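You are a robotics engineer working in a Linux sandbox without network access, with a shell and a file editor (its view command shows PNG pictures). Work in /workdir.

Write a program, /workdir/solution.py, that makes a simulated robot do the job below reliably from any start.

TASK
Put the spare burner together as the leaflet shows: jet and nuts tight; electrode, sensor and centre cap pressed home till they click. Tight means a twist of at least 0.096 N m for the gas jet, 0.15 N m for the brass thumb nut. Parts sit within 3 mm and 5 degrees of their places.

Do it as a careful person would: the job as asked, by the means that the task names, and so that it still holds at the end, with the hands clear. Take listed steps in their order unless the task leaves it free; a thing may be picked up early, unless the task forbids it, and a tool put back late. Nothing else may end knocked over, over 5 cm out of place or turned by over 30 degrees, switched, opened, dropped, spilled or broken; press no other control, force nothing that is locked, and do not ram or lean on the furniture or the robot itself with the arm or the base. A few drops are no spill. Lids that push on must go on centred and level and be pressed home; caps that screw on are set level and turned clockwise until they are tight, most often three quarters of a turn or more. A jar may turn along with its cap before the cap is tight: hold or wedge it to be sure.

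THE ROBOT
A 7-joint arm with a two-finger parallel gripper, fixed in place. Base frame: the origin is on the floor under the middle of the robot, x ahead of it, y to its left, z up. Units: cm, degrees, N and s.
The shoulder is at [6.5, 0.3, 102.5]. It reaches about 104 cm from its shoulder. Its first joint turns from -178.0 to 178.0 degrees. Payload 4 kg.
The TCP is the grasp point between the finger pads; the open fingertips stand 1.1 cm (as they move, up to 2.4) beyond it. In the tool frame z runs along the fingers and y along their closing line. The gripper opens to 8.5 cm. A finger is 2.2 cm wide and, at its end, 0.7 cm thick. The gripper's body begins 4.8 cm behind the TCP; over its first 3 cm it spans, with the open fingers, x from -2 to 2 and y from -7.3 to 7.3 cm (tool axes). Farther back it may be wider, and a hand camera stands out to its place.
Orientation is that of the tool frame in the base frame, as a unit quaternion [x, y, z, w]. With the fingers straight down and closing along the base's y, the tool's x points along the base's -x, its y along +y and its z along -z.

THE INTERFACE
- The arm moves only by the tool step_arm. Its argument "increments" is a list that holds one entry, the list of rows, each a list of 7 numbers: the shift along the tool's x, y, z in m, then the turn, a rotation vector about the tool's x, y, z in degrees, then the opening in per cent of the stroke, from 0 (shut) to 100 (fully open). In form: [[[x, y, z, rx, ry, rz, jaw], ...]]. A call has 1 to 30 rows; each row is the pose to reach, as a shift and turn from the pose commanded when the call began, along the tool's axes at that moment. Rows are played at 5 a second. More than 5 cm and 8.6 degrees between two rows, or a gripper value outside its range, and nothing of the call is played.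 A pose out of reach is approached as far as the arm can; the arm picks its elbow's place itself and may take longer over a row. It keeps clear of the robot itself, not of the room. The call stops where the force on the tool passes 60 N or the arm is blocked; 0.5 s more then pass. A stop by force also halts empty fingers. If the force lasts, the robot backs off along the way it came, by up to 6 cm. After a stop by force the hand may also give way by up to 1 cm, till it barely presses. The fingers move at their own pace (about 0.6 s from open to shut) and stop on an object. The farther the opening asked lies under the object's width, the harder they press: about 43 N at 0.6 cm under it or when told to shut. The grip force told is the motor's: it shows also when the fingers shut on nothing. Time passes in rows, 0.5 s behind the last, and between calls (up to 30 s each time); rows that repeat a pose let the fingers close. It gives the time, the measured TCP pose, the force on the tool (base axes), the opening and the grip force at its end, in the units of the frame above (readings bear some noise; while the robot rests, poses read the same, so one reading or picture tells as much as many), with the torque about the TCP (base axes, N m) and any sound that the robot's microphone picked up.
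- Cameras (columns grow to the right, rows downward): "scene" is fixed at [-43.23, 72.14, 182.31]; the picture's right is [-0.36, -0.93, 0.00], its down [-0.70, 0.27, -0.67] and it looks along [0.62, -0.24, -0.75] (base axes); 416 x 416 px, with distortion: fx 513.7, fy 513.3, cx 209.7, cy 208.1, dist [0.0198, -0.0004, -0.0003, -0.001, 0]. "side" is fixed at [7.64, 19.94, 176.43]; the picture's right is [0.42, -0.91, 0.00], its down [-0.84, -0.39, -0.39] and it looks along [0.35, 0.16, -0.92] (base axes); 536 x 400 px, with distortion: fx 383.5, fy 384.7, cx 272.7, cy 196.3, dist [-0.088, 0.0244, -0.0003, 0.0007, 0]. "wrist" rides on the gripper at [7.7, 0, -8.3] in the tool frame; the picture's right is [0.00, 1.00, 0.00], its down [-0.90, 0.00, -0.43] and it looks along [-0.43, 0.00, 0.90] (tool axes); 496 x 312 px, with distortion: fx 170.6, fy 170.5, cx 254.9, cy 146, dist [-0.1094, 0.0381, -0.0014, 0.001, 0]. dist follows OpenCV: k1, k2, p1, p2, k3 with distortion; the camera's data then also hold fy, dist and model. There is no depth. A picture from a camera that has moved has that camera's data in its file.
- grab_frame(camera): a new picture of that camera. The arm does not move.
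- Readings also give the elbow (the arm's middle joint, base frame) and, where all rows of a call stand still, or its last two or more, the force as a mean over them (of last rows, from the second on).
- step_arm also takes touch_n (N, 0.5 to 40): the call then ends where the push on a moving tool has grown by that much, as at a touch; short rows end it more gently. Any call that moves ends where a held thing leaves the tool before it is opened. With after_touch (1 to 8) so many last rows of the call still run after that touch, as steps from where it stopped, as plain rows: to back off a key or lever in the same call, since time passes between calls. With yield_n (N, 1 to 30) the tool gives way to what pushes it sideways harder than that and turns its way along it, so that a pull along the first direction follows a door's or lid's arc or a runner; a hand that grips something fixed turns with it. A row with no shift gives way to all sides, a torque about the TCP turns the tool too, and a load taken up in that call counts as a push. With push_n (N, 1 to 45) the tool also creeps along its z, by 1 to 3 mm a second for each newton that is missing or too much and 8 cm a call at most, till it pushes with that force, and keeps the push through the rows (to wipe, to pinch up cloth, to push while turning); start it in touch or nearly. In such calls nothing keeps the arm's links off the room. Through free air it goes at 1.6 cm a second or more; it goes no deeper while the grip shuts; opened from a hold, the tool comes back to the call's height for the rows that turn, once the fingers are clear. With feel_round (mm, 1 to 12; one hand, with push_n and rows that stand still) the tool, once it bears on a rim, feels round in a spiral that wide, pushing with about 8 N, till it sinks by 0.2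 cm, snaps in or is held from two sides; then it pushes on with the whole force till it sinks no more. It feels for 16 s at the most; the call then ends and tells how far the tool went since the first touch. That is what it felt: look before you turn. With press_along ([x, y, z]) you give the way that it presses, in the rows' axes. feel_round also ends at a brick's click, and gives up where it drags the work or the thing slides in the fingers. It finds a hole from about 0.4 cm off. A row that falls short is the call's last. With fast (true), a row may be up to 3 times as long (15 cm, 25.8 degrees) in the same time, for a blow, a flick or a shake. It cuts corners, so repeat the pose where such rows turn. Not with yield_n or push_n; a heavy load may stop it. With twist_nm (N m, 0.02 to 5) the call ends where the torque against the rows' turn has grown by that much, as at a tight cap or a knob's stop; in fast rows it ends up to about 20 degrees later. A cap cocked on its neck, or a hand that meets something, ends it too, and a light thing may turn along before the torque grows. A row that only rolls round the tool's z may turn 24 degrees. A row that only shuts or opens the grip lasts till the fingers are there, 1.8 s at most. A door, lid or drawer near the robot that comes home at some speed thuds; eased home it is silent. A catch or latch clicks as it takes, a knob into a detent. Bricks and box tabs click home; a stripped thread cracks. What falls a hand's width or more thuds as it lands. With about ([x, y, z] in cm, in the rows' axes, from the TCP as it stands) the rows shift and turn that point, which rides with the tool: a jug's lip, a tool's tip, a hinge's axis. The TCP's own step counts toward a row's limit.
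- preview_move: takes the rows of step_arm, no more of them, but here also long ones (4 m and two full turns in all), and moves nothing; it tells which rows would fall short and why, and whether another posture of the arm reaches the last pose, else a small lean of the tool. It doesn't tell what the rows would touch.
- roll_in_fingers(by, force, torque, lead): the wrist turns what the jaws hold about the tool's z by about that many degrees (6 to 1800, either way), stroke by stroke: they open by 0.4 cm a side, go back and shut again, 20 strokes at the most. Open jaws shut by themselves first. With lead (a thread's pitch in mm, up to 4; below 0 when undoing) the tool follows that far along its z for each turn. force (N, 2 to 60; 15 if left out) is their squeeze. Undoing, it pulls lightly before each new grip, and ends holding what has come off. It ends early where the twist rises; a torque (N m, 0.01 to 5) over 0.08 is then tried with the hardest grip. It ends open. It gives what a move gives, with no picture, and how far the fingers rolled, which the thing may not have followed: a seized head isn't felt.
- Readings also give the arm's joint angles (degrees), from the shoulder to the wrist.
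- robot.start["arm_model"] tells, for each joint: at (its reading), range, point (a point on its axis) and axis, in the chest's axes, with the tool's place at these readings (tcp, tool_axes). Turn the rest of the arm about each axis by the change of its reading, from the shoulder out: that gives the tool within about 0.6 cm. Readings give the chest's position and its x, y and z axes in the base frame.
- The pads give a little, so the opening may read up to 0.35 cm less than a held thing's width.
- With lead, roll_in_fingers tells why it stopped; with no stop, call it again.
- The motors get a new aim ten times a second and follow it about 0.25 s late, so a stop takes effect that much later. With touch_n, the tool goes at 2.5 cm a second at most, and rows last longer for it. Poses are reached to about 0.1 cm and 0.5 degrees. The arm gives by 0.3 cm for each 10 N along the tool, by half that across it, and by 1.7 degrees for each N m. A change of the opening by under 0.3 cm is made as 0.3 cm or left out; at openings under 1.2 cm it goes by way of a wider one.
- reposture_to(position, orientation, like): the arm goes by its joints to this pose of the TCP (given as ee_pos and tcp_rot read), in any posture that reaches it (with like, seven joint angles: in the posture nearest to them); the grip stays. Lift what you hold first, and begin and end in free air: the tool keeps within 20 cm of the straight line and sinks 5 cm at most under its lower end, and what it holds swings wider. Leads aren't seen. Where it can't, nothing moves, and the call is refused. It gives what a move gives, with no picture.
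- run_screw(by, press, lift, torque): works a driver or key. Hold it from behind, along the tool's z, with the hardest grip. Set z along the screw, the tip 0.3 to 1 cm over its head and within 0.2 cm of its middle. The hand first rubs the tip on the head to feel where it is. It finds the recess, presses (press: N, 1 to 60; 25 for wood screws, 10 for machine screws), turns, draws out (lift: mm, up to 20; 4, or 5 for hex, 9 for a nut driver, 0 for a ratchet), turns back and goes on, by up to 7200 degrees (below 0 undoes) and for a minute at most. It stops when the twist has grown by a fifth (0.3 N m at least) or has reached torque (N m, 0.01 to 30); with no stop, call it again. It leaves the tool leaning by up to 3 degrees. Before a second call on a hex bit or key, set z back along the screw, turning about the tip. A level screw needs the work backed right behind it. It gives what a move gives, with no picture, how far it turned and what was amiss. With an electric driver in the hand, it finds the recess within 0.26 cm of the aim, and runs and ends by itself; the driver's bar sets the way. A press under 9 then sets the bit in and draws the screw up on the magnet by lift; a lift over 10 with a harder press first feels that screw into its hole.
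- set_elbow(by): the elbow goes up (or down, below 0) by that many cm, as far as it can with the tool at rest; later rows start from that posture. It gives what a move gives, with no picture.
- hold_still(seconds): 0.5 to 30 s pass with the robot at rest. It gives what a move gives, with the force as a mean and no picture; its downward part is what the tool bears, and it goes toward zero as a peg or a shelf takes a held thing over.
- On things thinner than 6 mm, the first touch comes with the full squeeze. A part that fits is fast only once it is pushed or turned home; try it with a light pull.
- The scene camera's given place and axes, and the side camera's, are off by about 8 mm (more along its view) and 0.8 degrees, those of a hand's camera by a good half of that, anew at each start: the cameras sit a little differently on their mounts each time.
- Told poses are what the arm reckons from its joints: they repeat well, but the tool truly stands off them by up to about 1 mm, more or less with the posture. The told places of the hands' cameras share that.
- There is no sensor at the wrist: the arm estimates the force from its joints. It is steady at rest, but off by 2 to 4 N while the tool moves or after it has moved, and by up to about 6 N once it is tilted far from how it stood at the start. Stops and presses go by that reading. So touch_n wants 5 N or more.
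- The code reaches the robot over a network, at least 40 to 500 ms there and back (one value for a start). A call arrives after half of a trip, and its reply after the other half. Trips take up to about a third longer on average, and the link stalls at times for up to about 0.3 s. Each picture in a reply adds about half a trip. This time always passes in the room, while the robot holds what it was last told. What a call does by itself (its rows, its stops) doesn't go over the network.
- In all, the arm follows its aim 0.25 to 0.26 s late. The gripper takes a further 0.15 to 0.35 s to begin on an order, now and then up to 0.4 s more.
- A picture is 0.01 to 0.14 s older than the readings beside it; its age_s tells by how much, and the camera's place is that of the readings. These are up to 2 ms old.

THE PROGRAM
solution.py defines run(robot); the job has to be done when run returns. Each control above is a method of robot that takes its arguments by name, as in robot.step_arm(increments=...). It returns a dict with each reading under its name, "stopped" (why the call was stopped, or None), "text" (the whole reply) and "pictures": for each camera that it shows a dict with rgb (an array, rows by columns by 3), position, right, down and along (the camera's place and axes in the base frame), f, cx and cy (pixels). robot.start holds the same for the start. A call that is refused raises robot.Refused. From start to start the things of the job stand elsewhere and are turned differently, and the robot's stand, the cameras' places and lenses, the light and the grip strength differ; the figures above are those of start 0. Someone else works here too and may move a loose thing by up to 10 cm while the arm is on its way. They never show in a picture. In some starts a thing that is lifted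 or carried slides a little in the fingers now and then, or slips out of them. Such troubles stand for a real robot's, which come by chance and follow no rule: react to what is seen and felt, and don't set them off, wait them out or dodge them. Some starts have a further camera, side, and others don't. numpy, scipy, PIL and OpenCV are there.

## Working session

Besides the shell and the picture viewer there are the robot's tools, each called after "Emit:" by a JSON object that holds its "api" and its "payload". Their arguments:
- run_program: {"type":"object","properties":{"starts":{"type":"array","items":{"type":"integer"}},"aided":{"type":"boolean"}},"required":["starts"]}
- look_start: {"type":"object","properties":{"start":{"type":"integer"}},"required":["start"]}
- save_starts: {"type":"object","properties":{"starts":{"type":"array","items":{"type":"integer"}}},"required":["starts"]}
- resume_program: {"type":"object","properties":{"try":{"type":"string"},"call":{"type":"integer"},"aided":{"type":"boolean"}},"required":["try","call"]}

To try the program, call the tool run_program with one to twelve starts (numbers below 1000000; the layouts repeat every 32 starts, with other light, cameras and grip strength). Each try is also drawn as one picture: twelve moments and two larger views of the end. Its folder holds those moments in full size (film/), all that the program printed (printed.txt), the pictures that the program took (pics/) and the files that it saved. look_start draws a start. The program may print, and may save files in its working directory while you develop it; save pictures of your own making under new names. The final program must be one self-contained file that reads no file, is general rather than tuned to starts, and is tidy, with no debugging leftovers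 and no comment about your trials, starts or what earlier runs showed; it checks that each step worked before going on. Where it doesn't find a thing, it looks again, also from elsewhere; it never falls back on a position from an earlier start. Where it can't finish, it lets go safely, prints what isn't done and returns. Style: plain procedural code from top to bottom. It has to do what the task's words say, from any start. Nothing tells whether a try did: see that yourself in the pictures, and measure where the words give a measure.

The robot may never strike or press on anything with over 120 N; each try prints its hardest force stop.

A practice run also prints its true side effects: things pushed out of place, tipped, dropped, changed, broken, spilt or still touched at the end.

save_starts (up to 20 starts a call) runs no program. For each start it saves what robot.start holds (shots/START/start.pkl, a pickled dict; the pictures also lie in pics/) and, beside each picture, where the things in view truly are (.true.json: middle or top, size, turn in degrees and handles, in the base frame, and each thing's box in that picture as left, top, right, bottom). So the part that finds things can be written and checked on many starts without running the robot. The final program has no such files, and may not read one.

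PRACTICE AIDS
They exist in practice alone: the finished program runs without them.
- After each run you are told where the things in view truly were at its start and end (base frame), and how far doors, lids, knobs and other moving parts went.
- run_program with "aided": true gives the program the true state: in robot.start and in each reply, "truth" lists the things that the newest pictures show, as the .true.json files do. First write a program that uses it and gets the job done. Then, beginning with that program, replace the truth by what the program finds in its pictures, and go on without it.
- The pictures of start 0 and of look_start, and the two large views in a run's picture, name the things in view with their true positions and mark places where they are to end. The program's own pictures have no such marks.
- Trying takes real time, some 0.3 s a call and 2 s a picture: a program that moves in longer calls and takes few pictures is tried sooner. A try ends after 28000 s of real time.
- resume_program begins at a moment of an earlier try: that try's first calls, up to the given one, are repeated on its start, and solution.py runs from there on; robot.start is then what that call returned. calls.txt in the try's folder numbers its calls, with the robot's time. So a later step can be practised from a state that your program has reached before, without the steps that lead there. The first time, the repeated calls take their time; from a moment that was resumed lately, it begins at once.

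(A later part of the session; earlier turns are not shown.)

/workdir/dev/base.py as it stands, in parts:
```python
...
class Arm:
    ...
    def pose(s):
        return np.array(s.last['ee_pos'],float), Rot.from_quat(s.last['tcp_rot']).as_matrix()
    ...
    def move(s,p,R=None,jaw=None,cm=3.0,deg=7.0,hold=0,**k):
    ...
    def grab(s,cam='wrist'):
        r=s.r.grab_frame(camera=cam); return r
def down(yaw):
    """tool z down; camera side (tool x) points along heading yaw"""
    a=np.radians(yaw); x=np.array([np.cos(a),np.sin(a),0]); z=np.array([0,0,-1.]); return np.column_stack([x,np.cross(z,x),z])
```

View /workdir/dev/v.png

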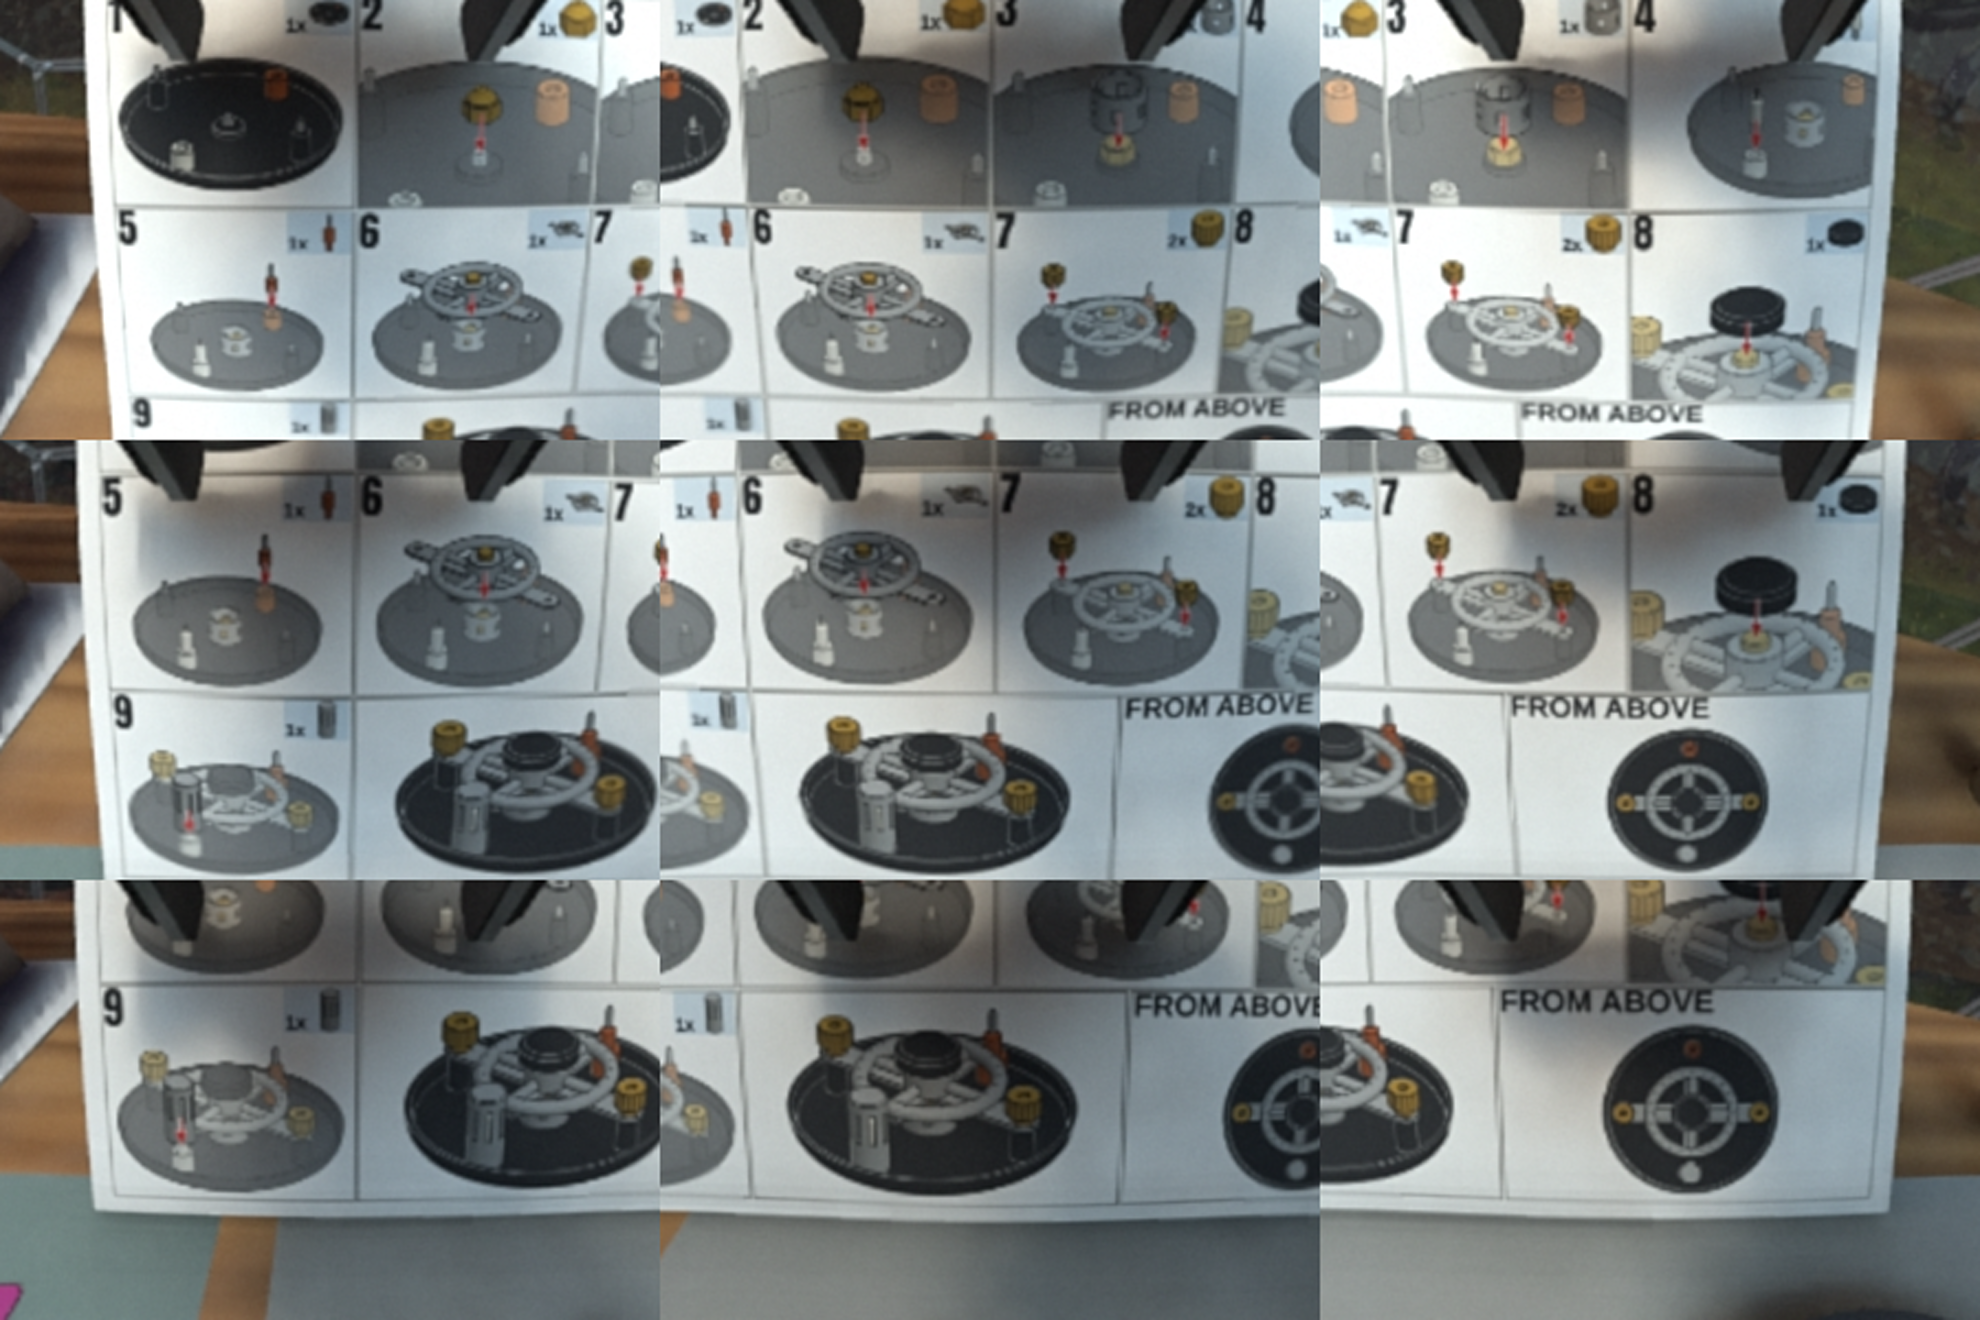

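```bash
cd /workdir; cat dev/base.py > solution.py; cat >> solution.py <<'E'
def run(robot):
    a=Arm(robot); log=[]
    def shot(tag):
        r=a.grab(); log.append(dict(tag=tag,pose=a.pose(),pic=r['pictures']['wrist'],q=a.last['joint angles'],opening=a.last['opening']))
    a.move([45,15,100],down(90))
    P=np.array([51.7,9.7,0])
    for yaw in (90,135,45,0,-45,-90,-135):
        for z in (81.5,90):
            a.move(P+[0,0,z],down(yaw),hold=1); shot(('pan',yaw,z))
    things=dict(sleeve=[44.3,-12.1,78.5],cap=[34,-13.5,77.5],nut=[34.5,-4.6,78],jet=[31.7,1.8,78],nut2=[37.1,30.4,78],ring=[53.3,32.1,79],guard=[69.7,-2.6,82],holder=[63.1,-10.7,81.5])
    for k,p in things.items():
        p=np.array(p)
        for yaw in (-90,0,90) if k in('ring','holder') else (-90,):
            a.move([p[0],p[1],88],down(yaw),hold=1); shot((k,yaw,88))
            a.move(p,down(yaw),hold=1); shot((k,yaw,p[2]))
            if yaw==-90:
                a.move(p+[0,7,0],down(yaw),hold=1) if k not in ('holder',) else None; shot((k,yaw,'top'))
            a.move([p[0],p[1],88],down(yaw))
    pickle.dump(log,open('log.pkl','wb'))
E
```

```text
(no output)
```

Emit:
{"api": "run_program", "payload": {"starts": [3]}}

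```text
start 3: the program ran to its end; ended at 130 s after 104 calls; force stops 0; side effects: none; picture: runs/006_start3/film.png
truly, at the start (base frame, cm): air sleeve middle [44.3, -12.1, 75.4], turned -156.0 degrees; burner ring middle [53.3, 32.1, 75.5], turned -19.0 degrees; spark guard middle [69.7, -2.6, 77.1], turned -22.0 degrees; gas jet middle [31.7, 1.8, 74.9], turned 71.0 degrees; centre cap middle [34.0, -13.5, 74.7], turned 31.0 degrees; spark electrode middle [62.4, -8.0, 77.0], turned -77.0 degrees; flame sensor middle [63.7, -13.4, 77.1], turned -77.0 degrees; brass thumb nut middle [34.5, -4.6, 75.1], turned 175.0 degrees; brass thumb nut middle [37.1, 30.4, 75.1], turned 155.0 degrees; burner pan middle [51.7, 9.7, 76.5], turned -90.0 degrees; burner leaflet middle [75.6, 27.7, 87.3], turned -90.0 degrees; lamp board middle [43.7, 57.2, 74.8], turned -90.0 degrees; pink filter middle [58.2, 57.2, 74.6], turned -90.0 degrees
truly, at the end (base frame, cm): air sleeve middle [44.3, -12.1, 75.4], turned -156.0 degrees; burner ring middle [53.3, 32.1, 75.5], turned -19.0 degrees; spark guard middle [69.7, -2.6, 77.1], turned -22.0 degrees; gas jet middle [31.7, 1.8, 74.9], turned 71.0 degrees; centre cap middle [34.0, -13.5, 74.7], turned 31.0 degrees; spark electrode middle [62.4, -8.0, 77.0], turned -77.0 degrees; flame sensor middle [63.7, -13.4, 77.1], turned -77.0 degrees; brass thumb nut middle [34.5, -4.6, 75.1], turned 175.0 degrees; brass thumb nut middle [37.1, 30.4, 75.1], turned 155.0 degrees; probe holder middle [63.1, -10.7, 75.0], turned -77.0 degrees; burner pan middle [51.7, 9.7, 76.5], turned -90.0 degrees; burner leaflet middle [75.6, 27.7, 87.3], turned -90.0 degrees
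```

```bash
cd /workdir; python3 -c "
import cv2,pickle,numpy as np
L=pickle.load(open('runs/006_start3/log.pkl','rb'))
for i,l in enumerate(L): print(i,l['tag'],l['pose'][0],l['q'])
I=[L[i]['pic']['rgb'][:,:,::-1] for i in (0,1,6,7)]
g=lambda x:(255*(x/255.)**0.7).astype(np.uint8)
cv2.imwrite('dev/v.png',g(cv2.resize(np.vstack([np.hstack(I[:2]),np.hstack(I[2:])]),None,fx=2,fy=2,interpolation=cv2.INTER_CUBIC)))"
```

```text
0 ('pan', 90, 81.5) [51.63  9.61 81.48] [16.3, 37.6, 6.8, 100.5, -6.0, 42.4, 83.6]
1 ('pan', 90, 90) [51.65  9.77 90.04] [17.9, 29.7, 8.9, 95.6, -5.4, 54.9, 82.9]
2 ('pan', 135, 81.5) [51.77  9.64 81.47] [9.1, 38.0, -4.3, 99.9, 4.3, 42.5, 119.3]
3 ('pan', 135, 90) [51.62  9.73 90.04] [8.9, 29.8, -4.3, 95.3, 2.5, 54.8, 121.3]
4 ('pan', 45, 81.5) [51.73  9.63 81.49] [23.6, 38.3, 18.1, 100.7, -16.2, 43.7, 47.5]
5 ('pan', 45, 90) [51.63  9.74 89.97] [26.4, 30.5, 21.7, 96.0, -13.1, 55.9, 44.9]
6 ('pan', 0, 81.5) [51.71  9.69 81.47] [31.4, 40.0, 30.2, 101.3, -26.9, 45.9, 11.8]
7 ('pan', 0, 90) [51.73  9.72 90.09] [34.1, 32.4, 33.9, 95.8, -20.3, 58.1, 6.4]
8 ('pan', -45, 81.5) [51.71  9.71 81.45] [37.7, 42.9, 40.8, 101.1, -35.5, 50.0, -25.4]
9 ('pan', -45, 90) [51.65  9.71 89.98] [41.7, 35.3, 46.8, 96.7, -29.0, 60.5, -30.3]
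10 ('pan', -90, 81.5) [51.75  9.68 81.5 ] [43.9, 46.9, 52.4, 101.6, -44.9, 55.0, -62.6]
11 ('pan', -90, 90) [51.67  9.72 90.06] [47.3, 39.2, 57.8, 96.8, -36.5, 64.6, -69.0]
12 ('pan', -135, 81.5) [51.65  9.63 81.41] [48.4, 51.7, 62.1, 101.7, -52.2, 61.0, -101.9]
13 ('pan', -135, 90) [51.7   9.72 90.03] [51.7, 44.7, 68.9, 96.8, -44.4, 70.4, -107.1]
14 ('sleeve', -90, 88) [ 44.36 -12.09  87.99] [20.4, 33.0, 56.0, 110.6, -34.0, 54.7, -37.5]
15 ('sleeve', -90, np.float64(78.5)) [ 44.27 -12.19  78.53] [14.1, 43.0, 47.0, 115.6, -47.1, 42.4, -27.7]
16 ('sleeve', -90, 'top') [44.36 -5.1  78.48] [24.1, 41.6, 46.4, 118.7, -48.0, 40.4, -35.5]
17 ('cap', -90, 88) [ 34.03 -13.43  87.98] [21.4, 22.8, 61.6, 126.6, -28.3, 45.9, -31.4]
18 ('cap', -90, np.float64(77.5)) [ 33.88 -13.58  77.57] [4.0, 36.2, 41.4, 132.7, -52.8, 29.3, -9.6]
19 ('cap', -90, 'top') [34.   -6.45 77.49] [15.9, 34.4, 39.7, 136.8, -55.5, 26.0, -18.6]
20 ('nut', -90, 88) [34.49 -4.61 88.02] [41.5, 20.4, 64.7, 130.1, -26.7, 44.3, -48.5]
21 ('nut', -90, np.float64(78.0)) [34.45 -4.62 78.01] [21.3, 34.0, 42.0, 136.6, -54.6, 27.5, -22.8]
22 ('nut', -90, 'top') [34.56  2.43 77.95] [35.7, 34.1, 42.2, 137.0, -55.1, 27.2, -37.0]
23 ('jet', -90, 88) [31.63  1.85 88.02] [60.9, 17.0, 70.0, 134.8, -23.6, 42.2, -63.4]
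24 ('jet', -90, np.float64(78.0)) [31.82  1.81 77.95] [32.6, 31.7, 38.9, 141.8, -58.1, 22.9, -32.2]
25 ('jet', -90, 'top') [31.63  8.77 78.07] [48.6, 32.4, 40.5, 139.7, -56.3, 24.8, -49.3]
26 ('nut2', -90, 88) [36.9  30.47 87.73] [82.0, 38.2, 58.1, 104.6, -37.4, 59.1, -98.6]
27 ('nut2', -90, np.float64(78.0)) [37.09 30.37 78.03] [75.0, 46.8, 48.0, 109.4, -48.6, 46.8, -90.2]
28 ('nut2', -90, 'top') [37.02 37.43 77.98] [79.8, 51.5, 49.1, 99.1, -47.9, 52.7, -100.1]
29 ('ring', -90, 88) [53.33 32.07 87.94] [59.5, 51.6, 52.9, 74.1, -40.5, 73.5, -96.4]
30 ('ring', -90, np.float64(79.0)) [53.29 32.05 78.95] [58.2, 57.8, 48.3, 79.0, -45.1, 63.2, -93.4]
31 ('ring', -90, 'top') [53.19 39.16 79.06] [61.0, 62.1, 48.9, 67.7, -45.5, 68.9, -102.6]
32 ('ring', 0, 88) [53.3  32.13 87.93] [50.2, 46.0, 31.4, 73.5, -23.9, 67.1, -17.2]
33 ('ring', 0, np.float64(79.0)) [53.27 32.06 78.96] [49.7, 52.8, 29.8, 78.5, -28.5, 56.3, -13.8]
34 ('ring', 90, 88) [53.32 32.18 88.  ] [39.7, 43.5, 10.6, 73.4, -8.0, 63.5, 61.6]
35 ('ring', 90, np.float64(79.0)) [53.23 32.06 78.97] [38.8, 50.3, 8.8, 78.2, -8.5, 52.2, 62.0]
36 ('guard', -90, 88) [69.75 -2.59 88.16] [15.5, 58.3, 48.7, 54.3, -40.1, 81.5, -67.6]
37 ('guard', -90, np.float64(82.0)) [69.7  -2.55 81.91] [16.3, 62.3, 48.2, 58.8, -43.1, 74.7, -65.1]
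38 ('guard', -90, 'top') [69.65  4.32 82.04] [22.4, 61.9, 47.5, 59.1, -42.6, 74.2, -70.8]
39 ('holder', -90, 88) [ 63.03 -10.68  88.02] [13.6, 51.9, 51.2, 71.8, -39.3, 73.9, -53.5]
40 ('holder', -90, np.float64(81.5)) [ 63.12 -10.77  81.43] [12.7, 56.4, 48.1, 75.4, -42.2, 66.4, -51.4]
41 ('holder', -90, 'top') [ 63.12 -10.77  81.43] [12.7, 56.4, 48.1, 75.4, -42.2, 66.4, -51.4]
42 ('holder', 0, 88) [ 63.08 -10.66  87.89] [4.3, 46.7, 29.7, 71.6, -22.9, 67.4, 26.2]
43 ('holder', 0, np.float64(81.5)) [ 63.06 -10.72  81.48] [4.1, 51.4, 29.0, 75.3, -25.9, 59.7, 28.6]
44 ('holder', 90, 88) [ 63.16 -10.72  88.05] [-6.9, 44.8, 7.4, 70.5, -5.7, 65.0, 104.9]
45 ('holder', 90, np.float64(81.5)) [ 62.93 -10.69  81.36] [-6.7, 49.4, 8.1, 74.8, -7.7, 56.5, 106.1]
```

View /workdir/dev/v.png

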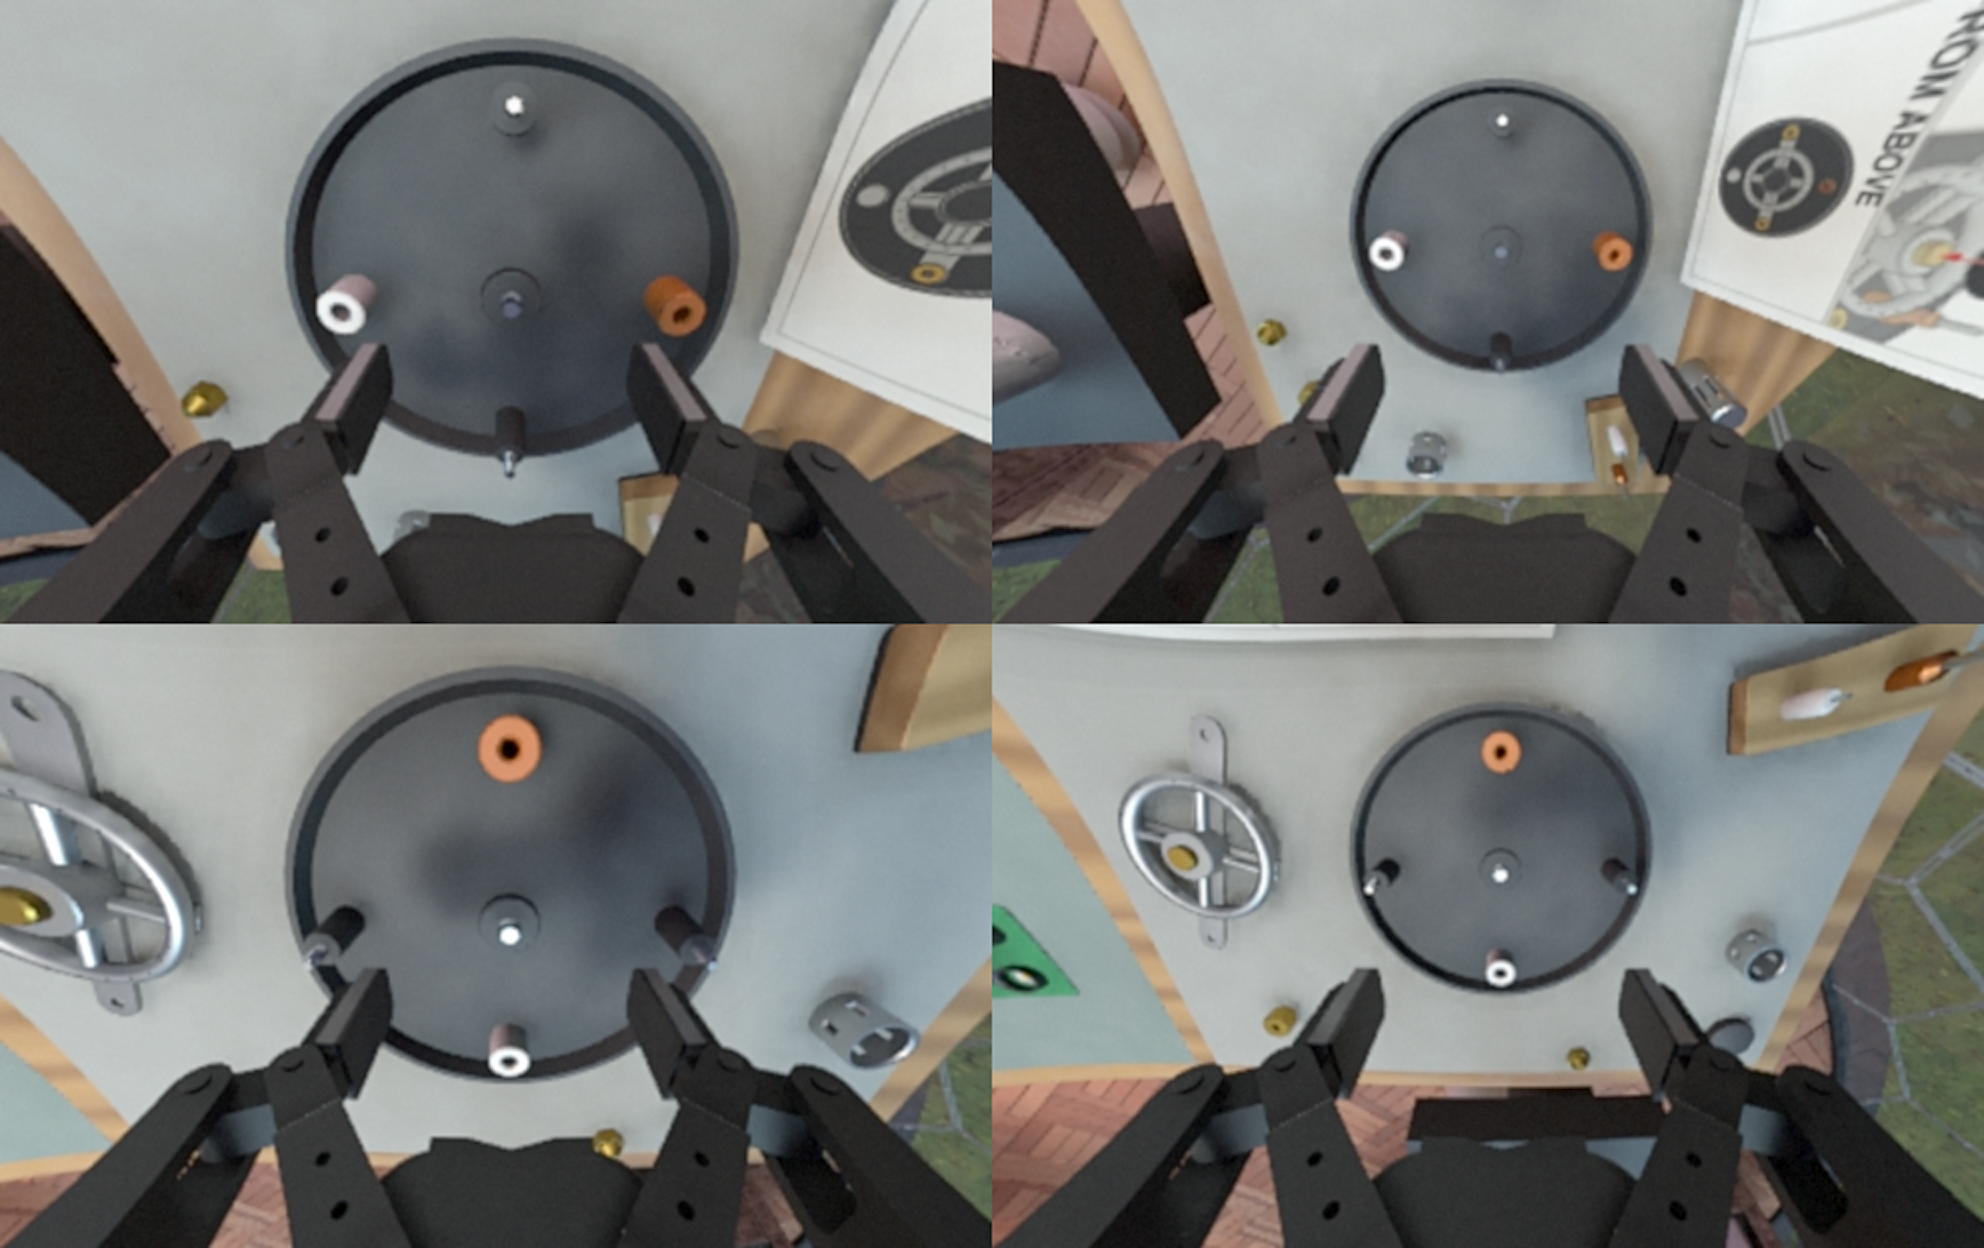

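```bash
cd /workdir; python3 -c "
import cv2,pickle,numpy as np
L=pickle.load(open('runs/006_start3/log.pkl','rb'))
g=lambda x:(255*(x/255.)**0.8).astype(np.uint8)
def c(i,cx,cy,h=40): return cv2.resize(L[i]['pic']['rgb'][max(cy-h,0):max(cy-h,0)+2*h,cx-h:cx+h,::-1],(400,400),interpolation=cv2.INTER_CUBIC)
rows=[[c(15,255,175),c(16,255,75),c(18,255,175),c(19,255,75)],[c(21,255,175),c(22,255,75),c(24,255,175),c(25,255,75)],[c(37,255,165,50),c(38,255,75),c(40,255,165,80),c(43,255,165,80)],[c(30,255,150,130),c(31,255,100,130),c(33,255,150,130),c(45,255,165,80)]]
cv2.imwrite('dev/v.png',g(np.vstack([np.hstack(r) for r in rows])))"
```

```text
(no output)
```

View /workdir/dev/v.png

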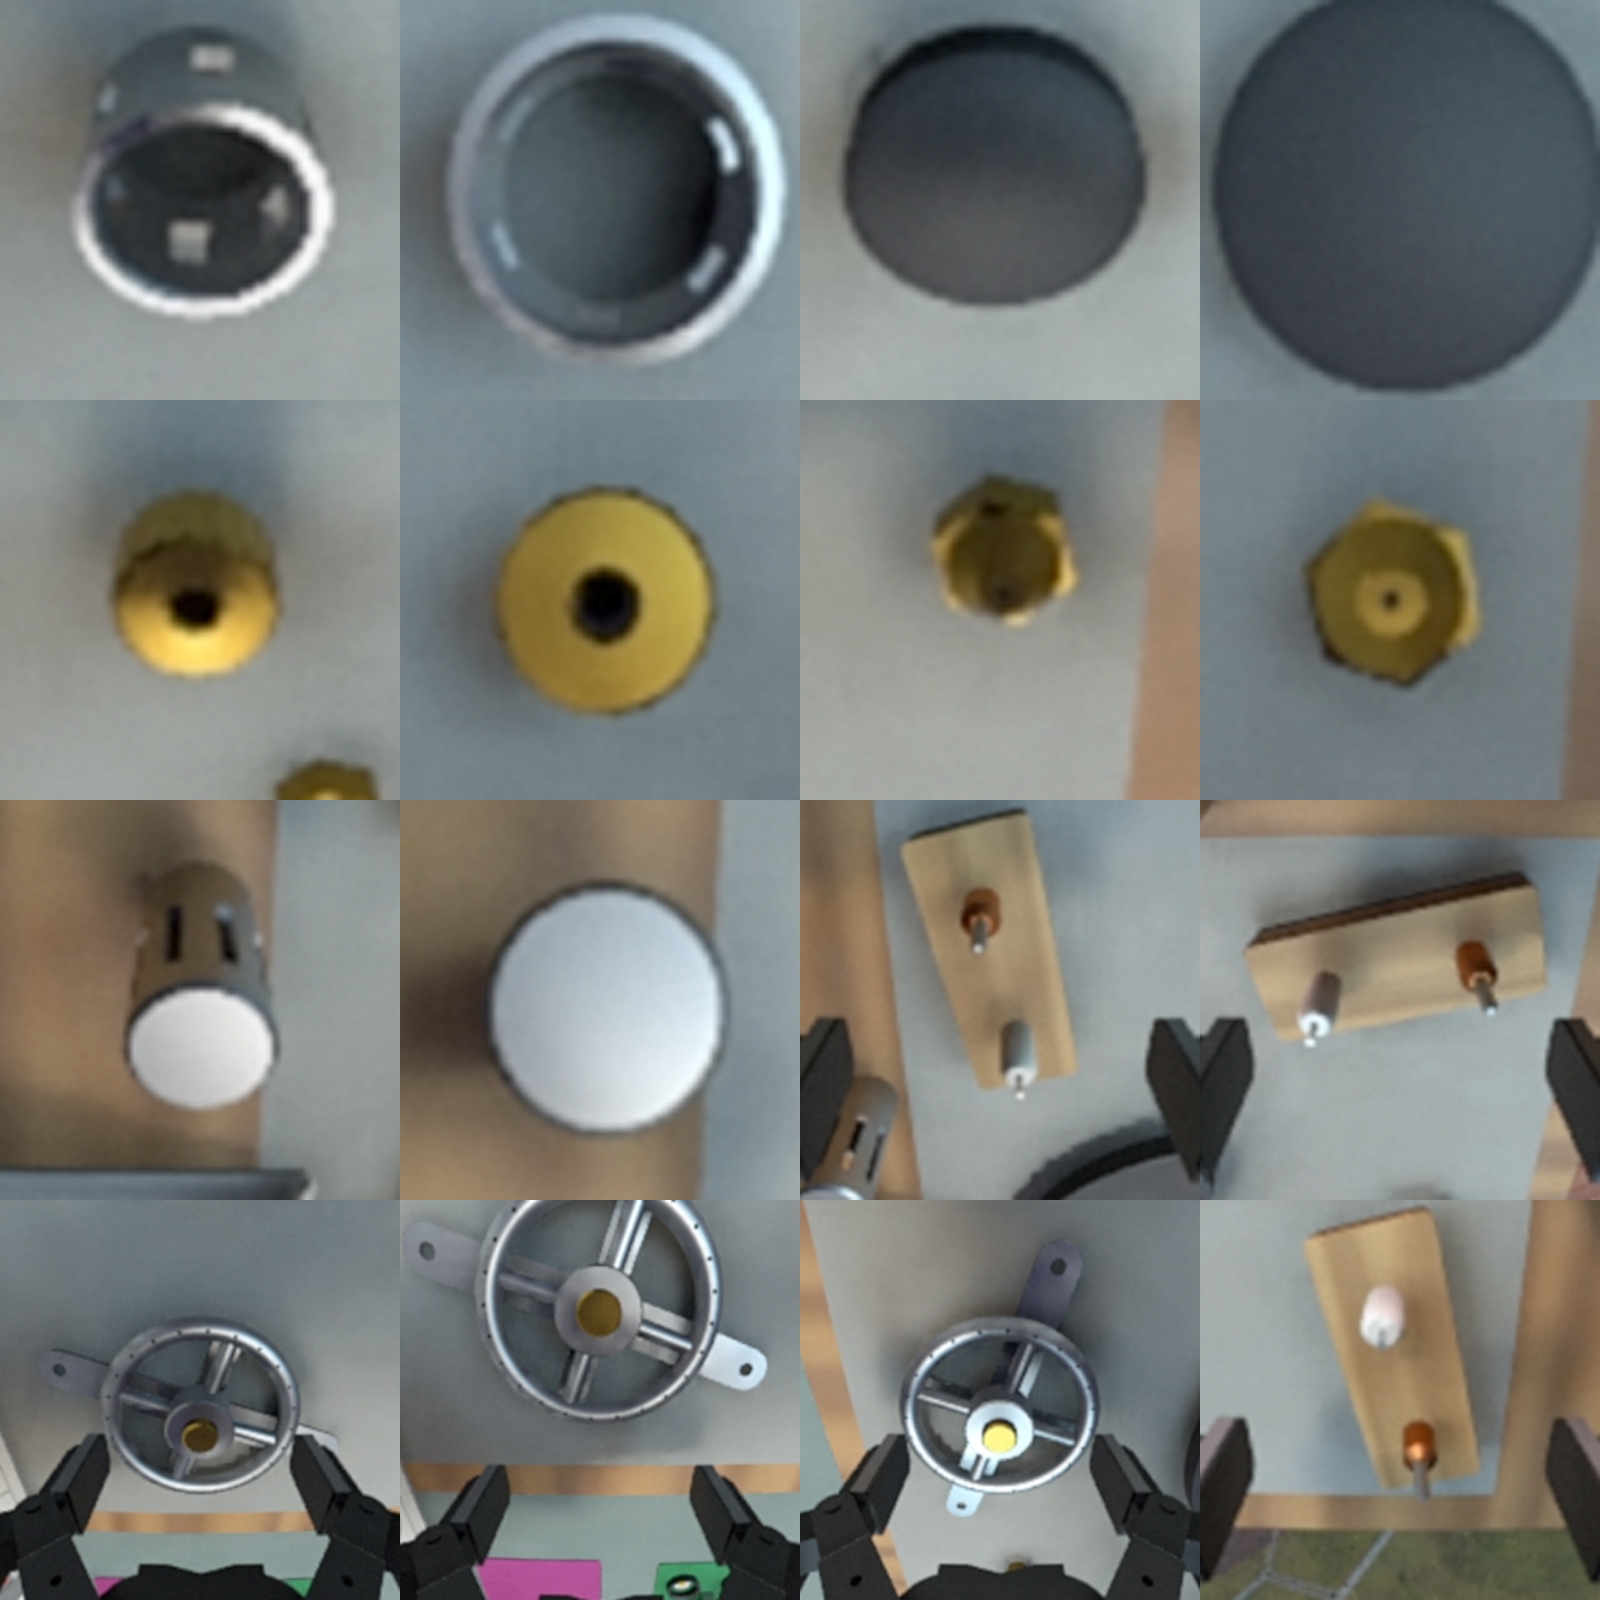

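```bash
cd /workdir; cat dev/base.py > solution.py; cat >> solution.py <<'E'
def run(robot):
    a=Arm(robot); log=[]
    def shot(tag):
        r=a.grab(); log.append(dict(tag=tag,pose=a.pose(),pic=r['pictures']['wrist'],q=a.last['joint angles'],opening=a.last['opening']))
    a.move([45,15,100],down(90))
    def side(tag,t,yaw,tilt,z,back):
        R=down(yaw)@Rot.from_euler('y',-tilt,degrees=True).as_matrix()
        h=down(yaw)[:,0]
        p=np.array([t[0],t[1],z])+h*back
        a.move([p[0],p[1],90],R); a.move(p,R,hold=1,touch_n=8); print(tag,a.last['stopped'],a.last['ee_pos']); shot(tag); a.move([p[0],p[1],90],R)
    side('pan',[51.7,9.7],90,30,81.5,0)
    side('pan',[51.7,9.7],90,40,82,-4)
    side('pan',[51.7,9.7],140,40,82,-4)
    side('ring',[53.3,32.1],90,40,80,-3)
    side('ring',[53.3,32.1],150,40,80,-3)
    side('jet',[31.7,1.8],90,40,78.5,-2)
    side('nut',[37.1,30.4],90,40,78.5,-2)
    side('holder',[63.1,-10.7],150,40,82.5,-3)
    side('guard',[69.7,-2.6],150,40,83,-3)
    side('sleeve',[44.3,-12.1],90,40,80,-3)
    side('cap',[34,-13.5],-90,40,78.5,-2)
    a.move([45,15,100],down(90))
    for j in (100,80,60,40,20,0):
        a.move([51.7,20,95],down(90),jaw=j,hold=6); shot(('jaw',j))
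    pickle.dump(log,open('log.pkl','wb'))
E
cat > dev/geo.py <<'E'
import numpy as np, cv2
from scipy.spatial.transform import Rotation as Rot
from scipy.ndimage import map_coordinates, gaussian_filter
from scipy.optimize import least_squares
class Cam:
    def __init__(s,pic,cal=np.zeros(6)):
        R=np.column_stack([pic['right'],pic['down'],pic['along']]); u,_,v=np.linalg.svd(R); s.R0=u@v
        s.p0=np.array(pic['position'],float); s.K=np.array([[pic['f'],0,pic['cx']],[0,pic.get('fy',pic['f']),pic['cy']],[0,0,1.]]); s.d=np.array(pic.get('dist',[0]*5),float); s.rgb=pic['rgb']; s.set(cal)
    def set(s,cal):
        s.p=s.p0+s.R0@cal[:3]; s.R=s.R0@Rot.from_rotvec(cal[3:6],degrees=True).as_matrix(); return s
    def proj(s,P):
        q=(np.asarray(P,float)-s.p)@s.R; x=q[...,0]/q[...,2]; y=q[...,1]/q[...,2]; r=x*x+y*y; k1,k2,p1,p2,k3=s.d
        f=1+r*(k1+r*(k2+r*k3))
        return np.stack([s.K[0,0]*(x*f+2*p1*x*y+p2*(r+2*x*x))+s.K[0,2],s.K[1,1]*(y*f+p1*(r+2*y*y)+2*p2*x*y)+s.K[1,2]],-1)
    def back(s,uv,z):
        n=cv2.undistortPointsIter(np.array(uv,float).reshape(-1,1,2),s.K,s.d,None,None,(3,50,1e-9)).reshape(-1,2)
        d=np.c_[n,np.ones(len(n))]@s.R.T
        return s.p+d*((z-s.p[2])/d[:,2:])
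def circ(c,r,z,n=48):
    a=np.arange(n)*2*np.pi/n; return np.c_[c[0]+r*np.cos(a),c[1]+r*np.sin(a),np.full(n,z)]
def vert(cam,c,half=3,z0=73.5,z1=80.5,s=60):
    """picture resampled on the upright plane through c that faces the camera"""
    h=np.array(c[:2])-cam.p[:2]; h/=np.linalg.norm(h); t=np.array([h[1],-h[0]])
    u,z=np.meshgrid(np.arange(-half,half,1/s),np.arange(z1,z0,-1/s))
    P=np.stack([c[0]+u*t[0],c[1]+u*t[1],z],-1); uv=cam.proj(P).astype(np.float32)
    im=cv2.remap(cam.rgb[:,:,::-1].copy(),uv[...,0],uv[...,1],cv2.INTER_CUBIC)
    im=(255*(im/255.)**0.7).astype(np.uint8)
    for k in np.arange(74,z1,.5):
        y=int((z1-k)*s); cv2.line(im,(0,y),(20 if k%1==0 else 10,y),(0,0,255),1)
        if k%1==0: cv2.putText(im,str(int(k-74)),(22,y+4),0,.4,(0,0,255),1)
        cv2.circle(im,(int(half*s),y),1,(0,0,255),-1)
    return im
E
```

```text
(no output)
```

Emit:
{"api": "run_program", "payload": {"starts": [3]}}

```text
start 3: the program ran to its end; ended at 116 s after 58 calls; force stops 0; side effects: none; picture: runs/007_start3/film.png
truly, at the start (base frame, cm): air sleeve middle [44.3, -12.1, 75.4], turned -156.0 degrees; burner ring middle [53.3, 32.1, 75.5], turned -19.0 degrees; spark guard middle [69.7, -2.6, 77.1], turned -22.0 degrees; gas jet middle [31.7, 1.8, 74.9], turned 71.0 degrees; centre cap middle [34.0, -13.5, 74.7], turned 31.0 degrees; spark electrode middle [62.4, -8.0, 77.0], turned -77.0 degrees; flame sensor middle [63.7, -13.4, 77.1], turned -77.0 degrees; brass thumb nut middle [34.5, -4.6, 75.1], turned 175.0 degrees; brass thumb nut middle [37.1, 30.4, 75.1], turned 155.0 degrees; burner pan middle [51.7, 9.7, 76.5], turned -90.0 degrees; burner leaflet middle [75.6, 27.7, 87.3], turned -90.0 degrees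; lamp board middle [43.7, 57.2, 74.8], turned -90.0 degrees; pink filter middle [58.2, 57.2, 74.6], turned -90.0 degrees
truly, at the end (base frame, cm): air sleeve middle [44.3, -12.1, 75.4], turned -156.0 degrees; burner ring middle [53.3, 32.1, 75.5], turned -19.0 degrees; spark guard middle [69.7, -2.6, 77.1], turned -22.0 degrees; gas jet middle [38.1, 1.6, 74.9], turned 68.0 degrees; centre cap middle [34.0, -13.5, 74.7], turned 31.0 degrees; spark electrode middle [62.4, -8.0, 77.0], turned -77.0 degrees; flame sensor middle [63.7, -13.4, 77.1], turned -77.0 degrees; brass thumb nut middle [34.5, -4.6, 75.1], turned 175.0 degrees; brass thumb nut middle [37.1, 30.4, 75.1], turned 155.0 degrees; burner pan middle [51.7, 9.7, 76.5], turned -90.0 degrees; burner leaflet middle [75.6, 27.7, 87.3], turned -90.0 degrees; probe holder middle [63.1, -10.7, 75.0], turned -77.0 degrees; pink filter middle [58.2, 57.2, 74.6], turned -90.0 degrees; lamp board middle [43.7, 57.2, 74.8], turned -90.0 degrees
pan None [51.69, 9.71, 81.54]
pan None [51.67, 5.69, 81.99]
pan None [54.8, 7.14, 81.96]
ring None [53.26, 29.02, 79.98]
ring None [55.94, 30.57, 80.02]
jet None [31.66, -0.12, 78.49]
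nut None [37.18, 28.29, 78.47]
holder None [65.59, -12.23, 82.42]
guard None [72.26, -4.05, 83.09]
sleeve None [44.22, -15.14, 79.98]
cap None [41.69, -14.2, 89.96]
```

```bash
cd /workdir; cat > dev/cal1.py <<'E'
import sys; sys.path.insert(0,'dev')
from geo import *; import pickle
L=pickle.load(open('runs/006_start3/log.pkl','rb')); L2=pickle.load(open('runs/007_start3/log.pkl','rb'))
for l in L2: print(l['tag'],l['pose'][0],l['q'],l['opening'])
I=[]
for i in (0,1,2,3,4,7):
    I.append(cv2.resize(L2[i]['pic']['rgb'][30:260,80:430,::-1],None,fx=2.4,fy=2.4,interpolation=cv2.INTER_CUBIC))
g=lambda x:(255*(x/255.)**0.7).astype(np.uint8)
cv2.imwrite('dev/v.png',g(np.vstack([np.hstack(I[i:i+2]) for i in (0,2,4)])))
E
python3 dev/cal1.py
```

```text
pan [51.69  9.71 81.54] [38.4, 47.2, 16.0, 90.7, 17.9, 58.1, 52.4] 8.51
pan [51.67  5.69 81.99] [40.6, 50.7, 19.0, 90.5, 24.0, 61.7, 48.7] 8.51
pan [54.8   7.14 81.96] [50.4, 42.3, 28.5, 118.5, 66.7, 20.2, 46.1] 8.51
ring [53.26 29.02 79.98] [50.7, 70.3, 15.1, 45.0, 14.4, 93.8, 45.6] 8.51
ring [55.94 30.57 80.02] [59.1, 51.7, 13.6, 91.5, 47.1, 41.0, 61.3] 8.51
jet [31.66 -0.12 78.49] [54.4, 44.5, 23.1, 130.9, 29.6, 34.7, 27.6] 8.51
nut [37.18 28.29 78.47] [64.5, 58.3, 14.2, 78.5, 10.6, 77.6, 31.0] 8.51
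holder [ 65.59 -12.23  82.42] [26.7, 49.2, 45.5, 112.0, 55.1, -14.1, 88.1] 8.51
guard [72.26 -4.05 83.09] [18.8, 46.9, 19.3, 97.0, 61.9, 11.5, 82.2] 8.51
sleeve [ 44.22 -15.14  79.98] [25.0, 44.8, 25.5, 119.1, 45.4, 32.1, 42.7] 8.51
cap [ 41.69 -14.2   89.96] [-19.9, 15.6, -20.9, 144.8, 109.7, 32.6, 34.5] 8.51
('jaw', 100) [51.62 19.94 94.97] [-3.6, 38.6, -47.7, 82.8, 29.0, 71.4, 43.1] 8.51
('jaw', 80) [51.69 20.02 95.08] [-3.5, 38.6, -47.6, 82.5, 29.0, 71.7, 43.1] 6.83
('jaw', 60) [51.71 19.99 94.95] [-3.3, 38.5, -47.4, 83.0, 29.4, 71.2, 42.7] 5.12
('jaw', 40) [51.72 20.01 95.02] [-3.9, 38.4, -47.8, 83.1, 28.9, 70.9, 43.2] 3.44
('jaw', 20) [51.72 20.01 95.  ] [-3.4, 38.6, -47.5, 82.6, 28.9, 71.6, 42.8] 1.71
('jaw', 0) [51.72 20.01 95.  ] [-3.4, 38.6, -47.5, 82.6, 28.9, 71.6, 42.8] 0.0
```

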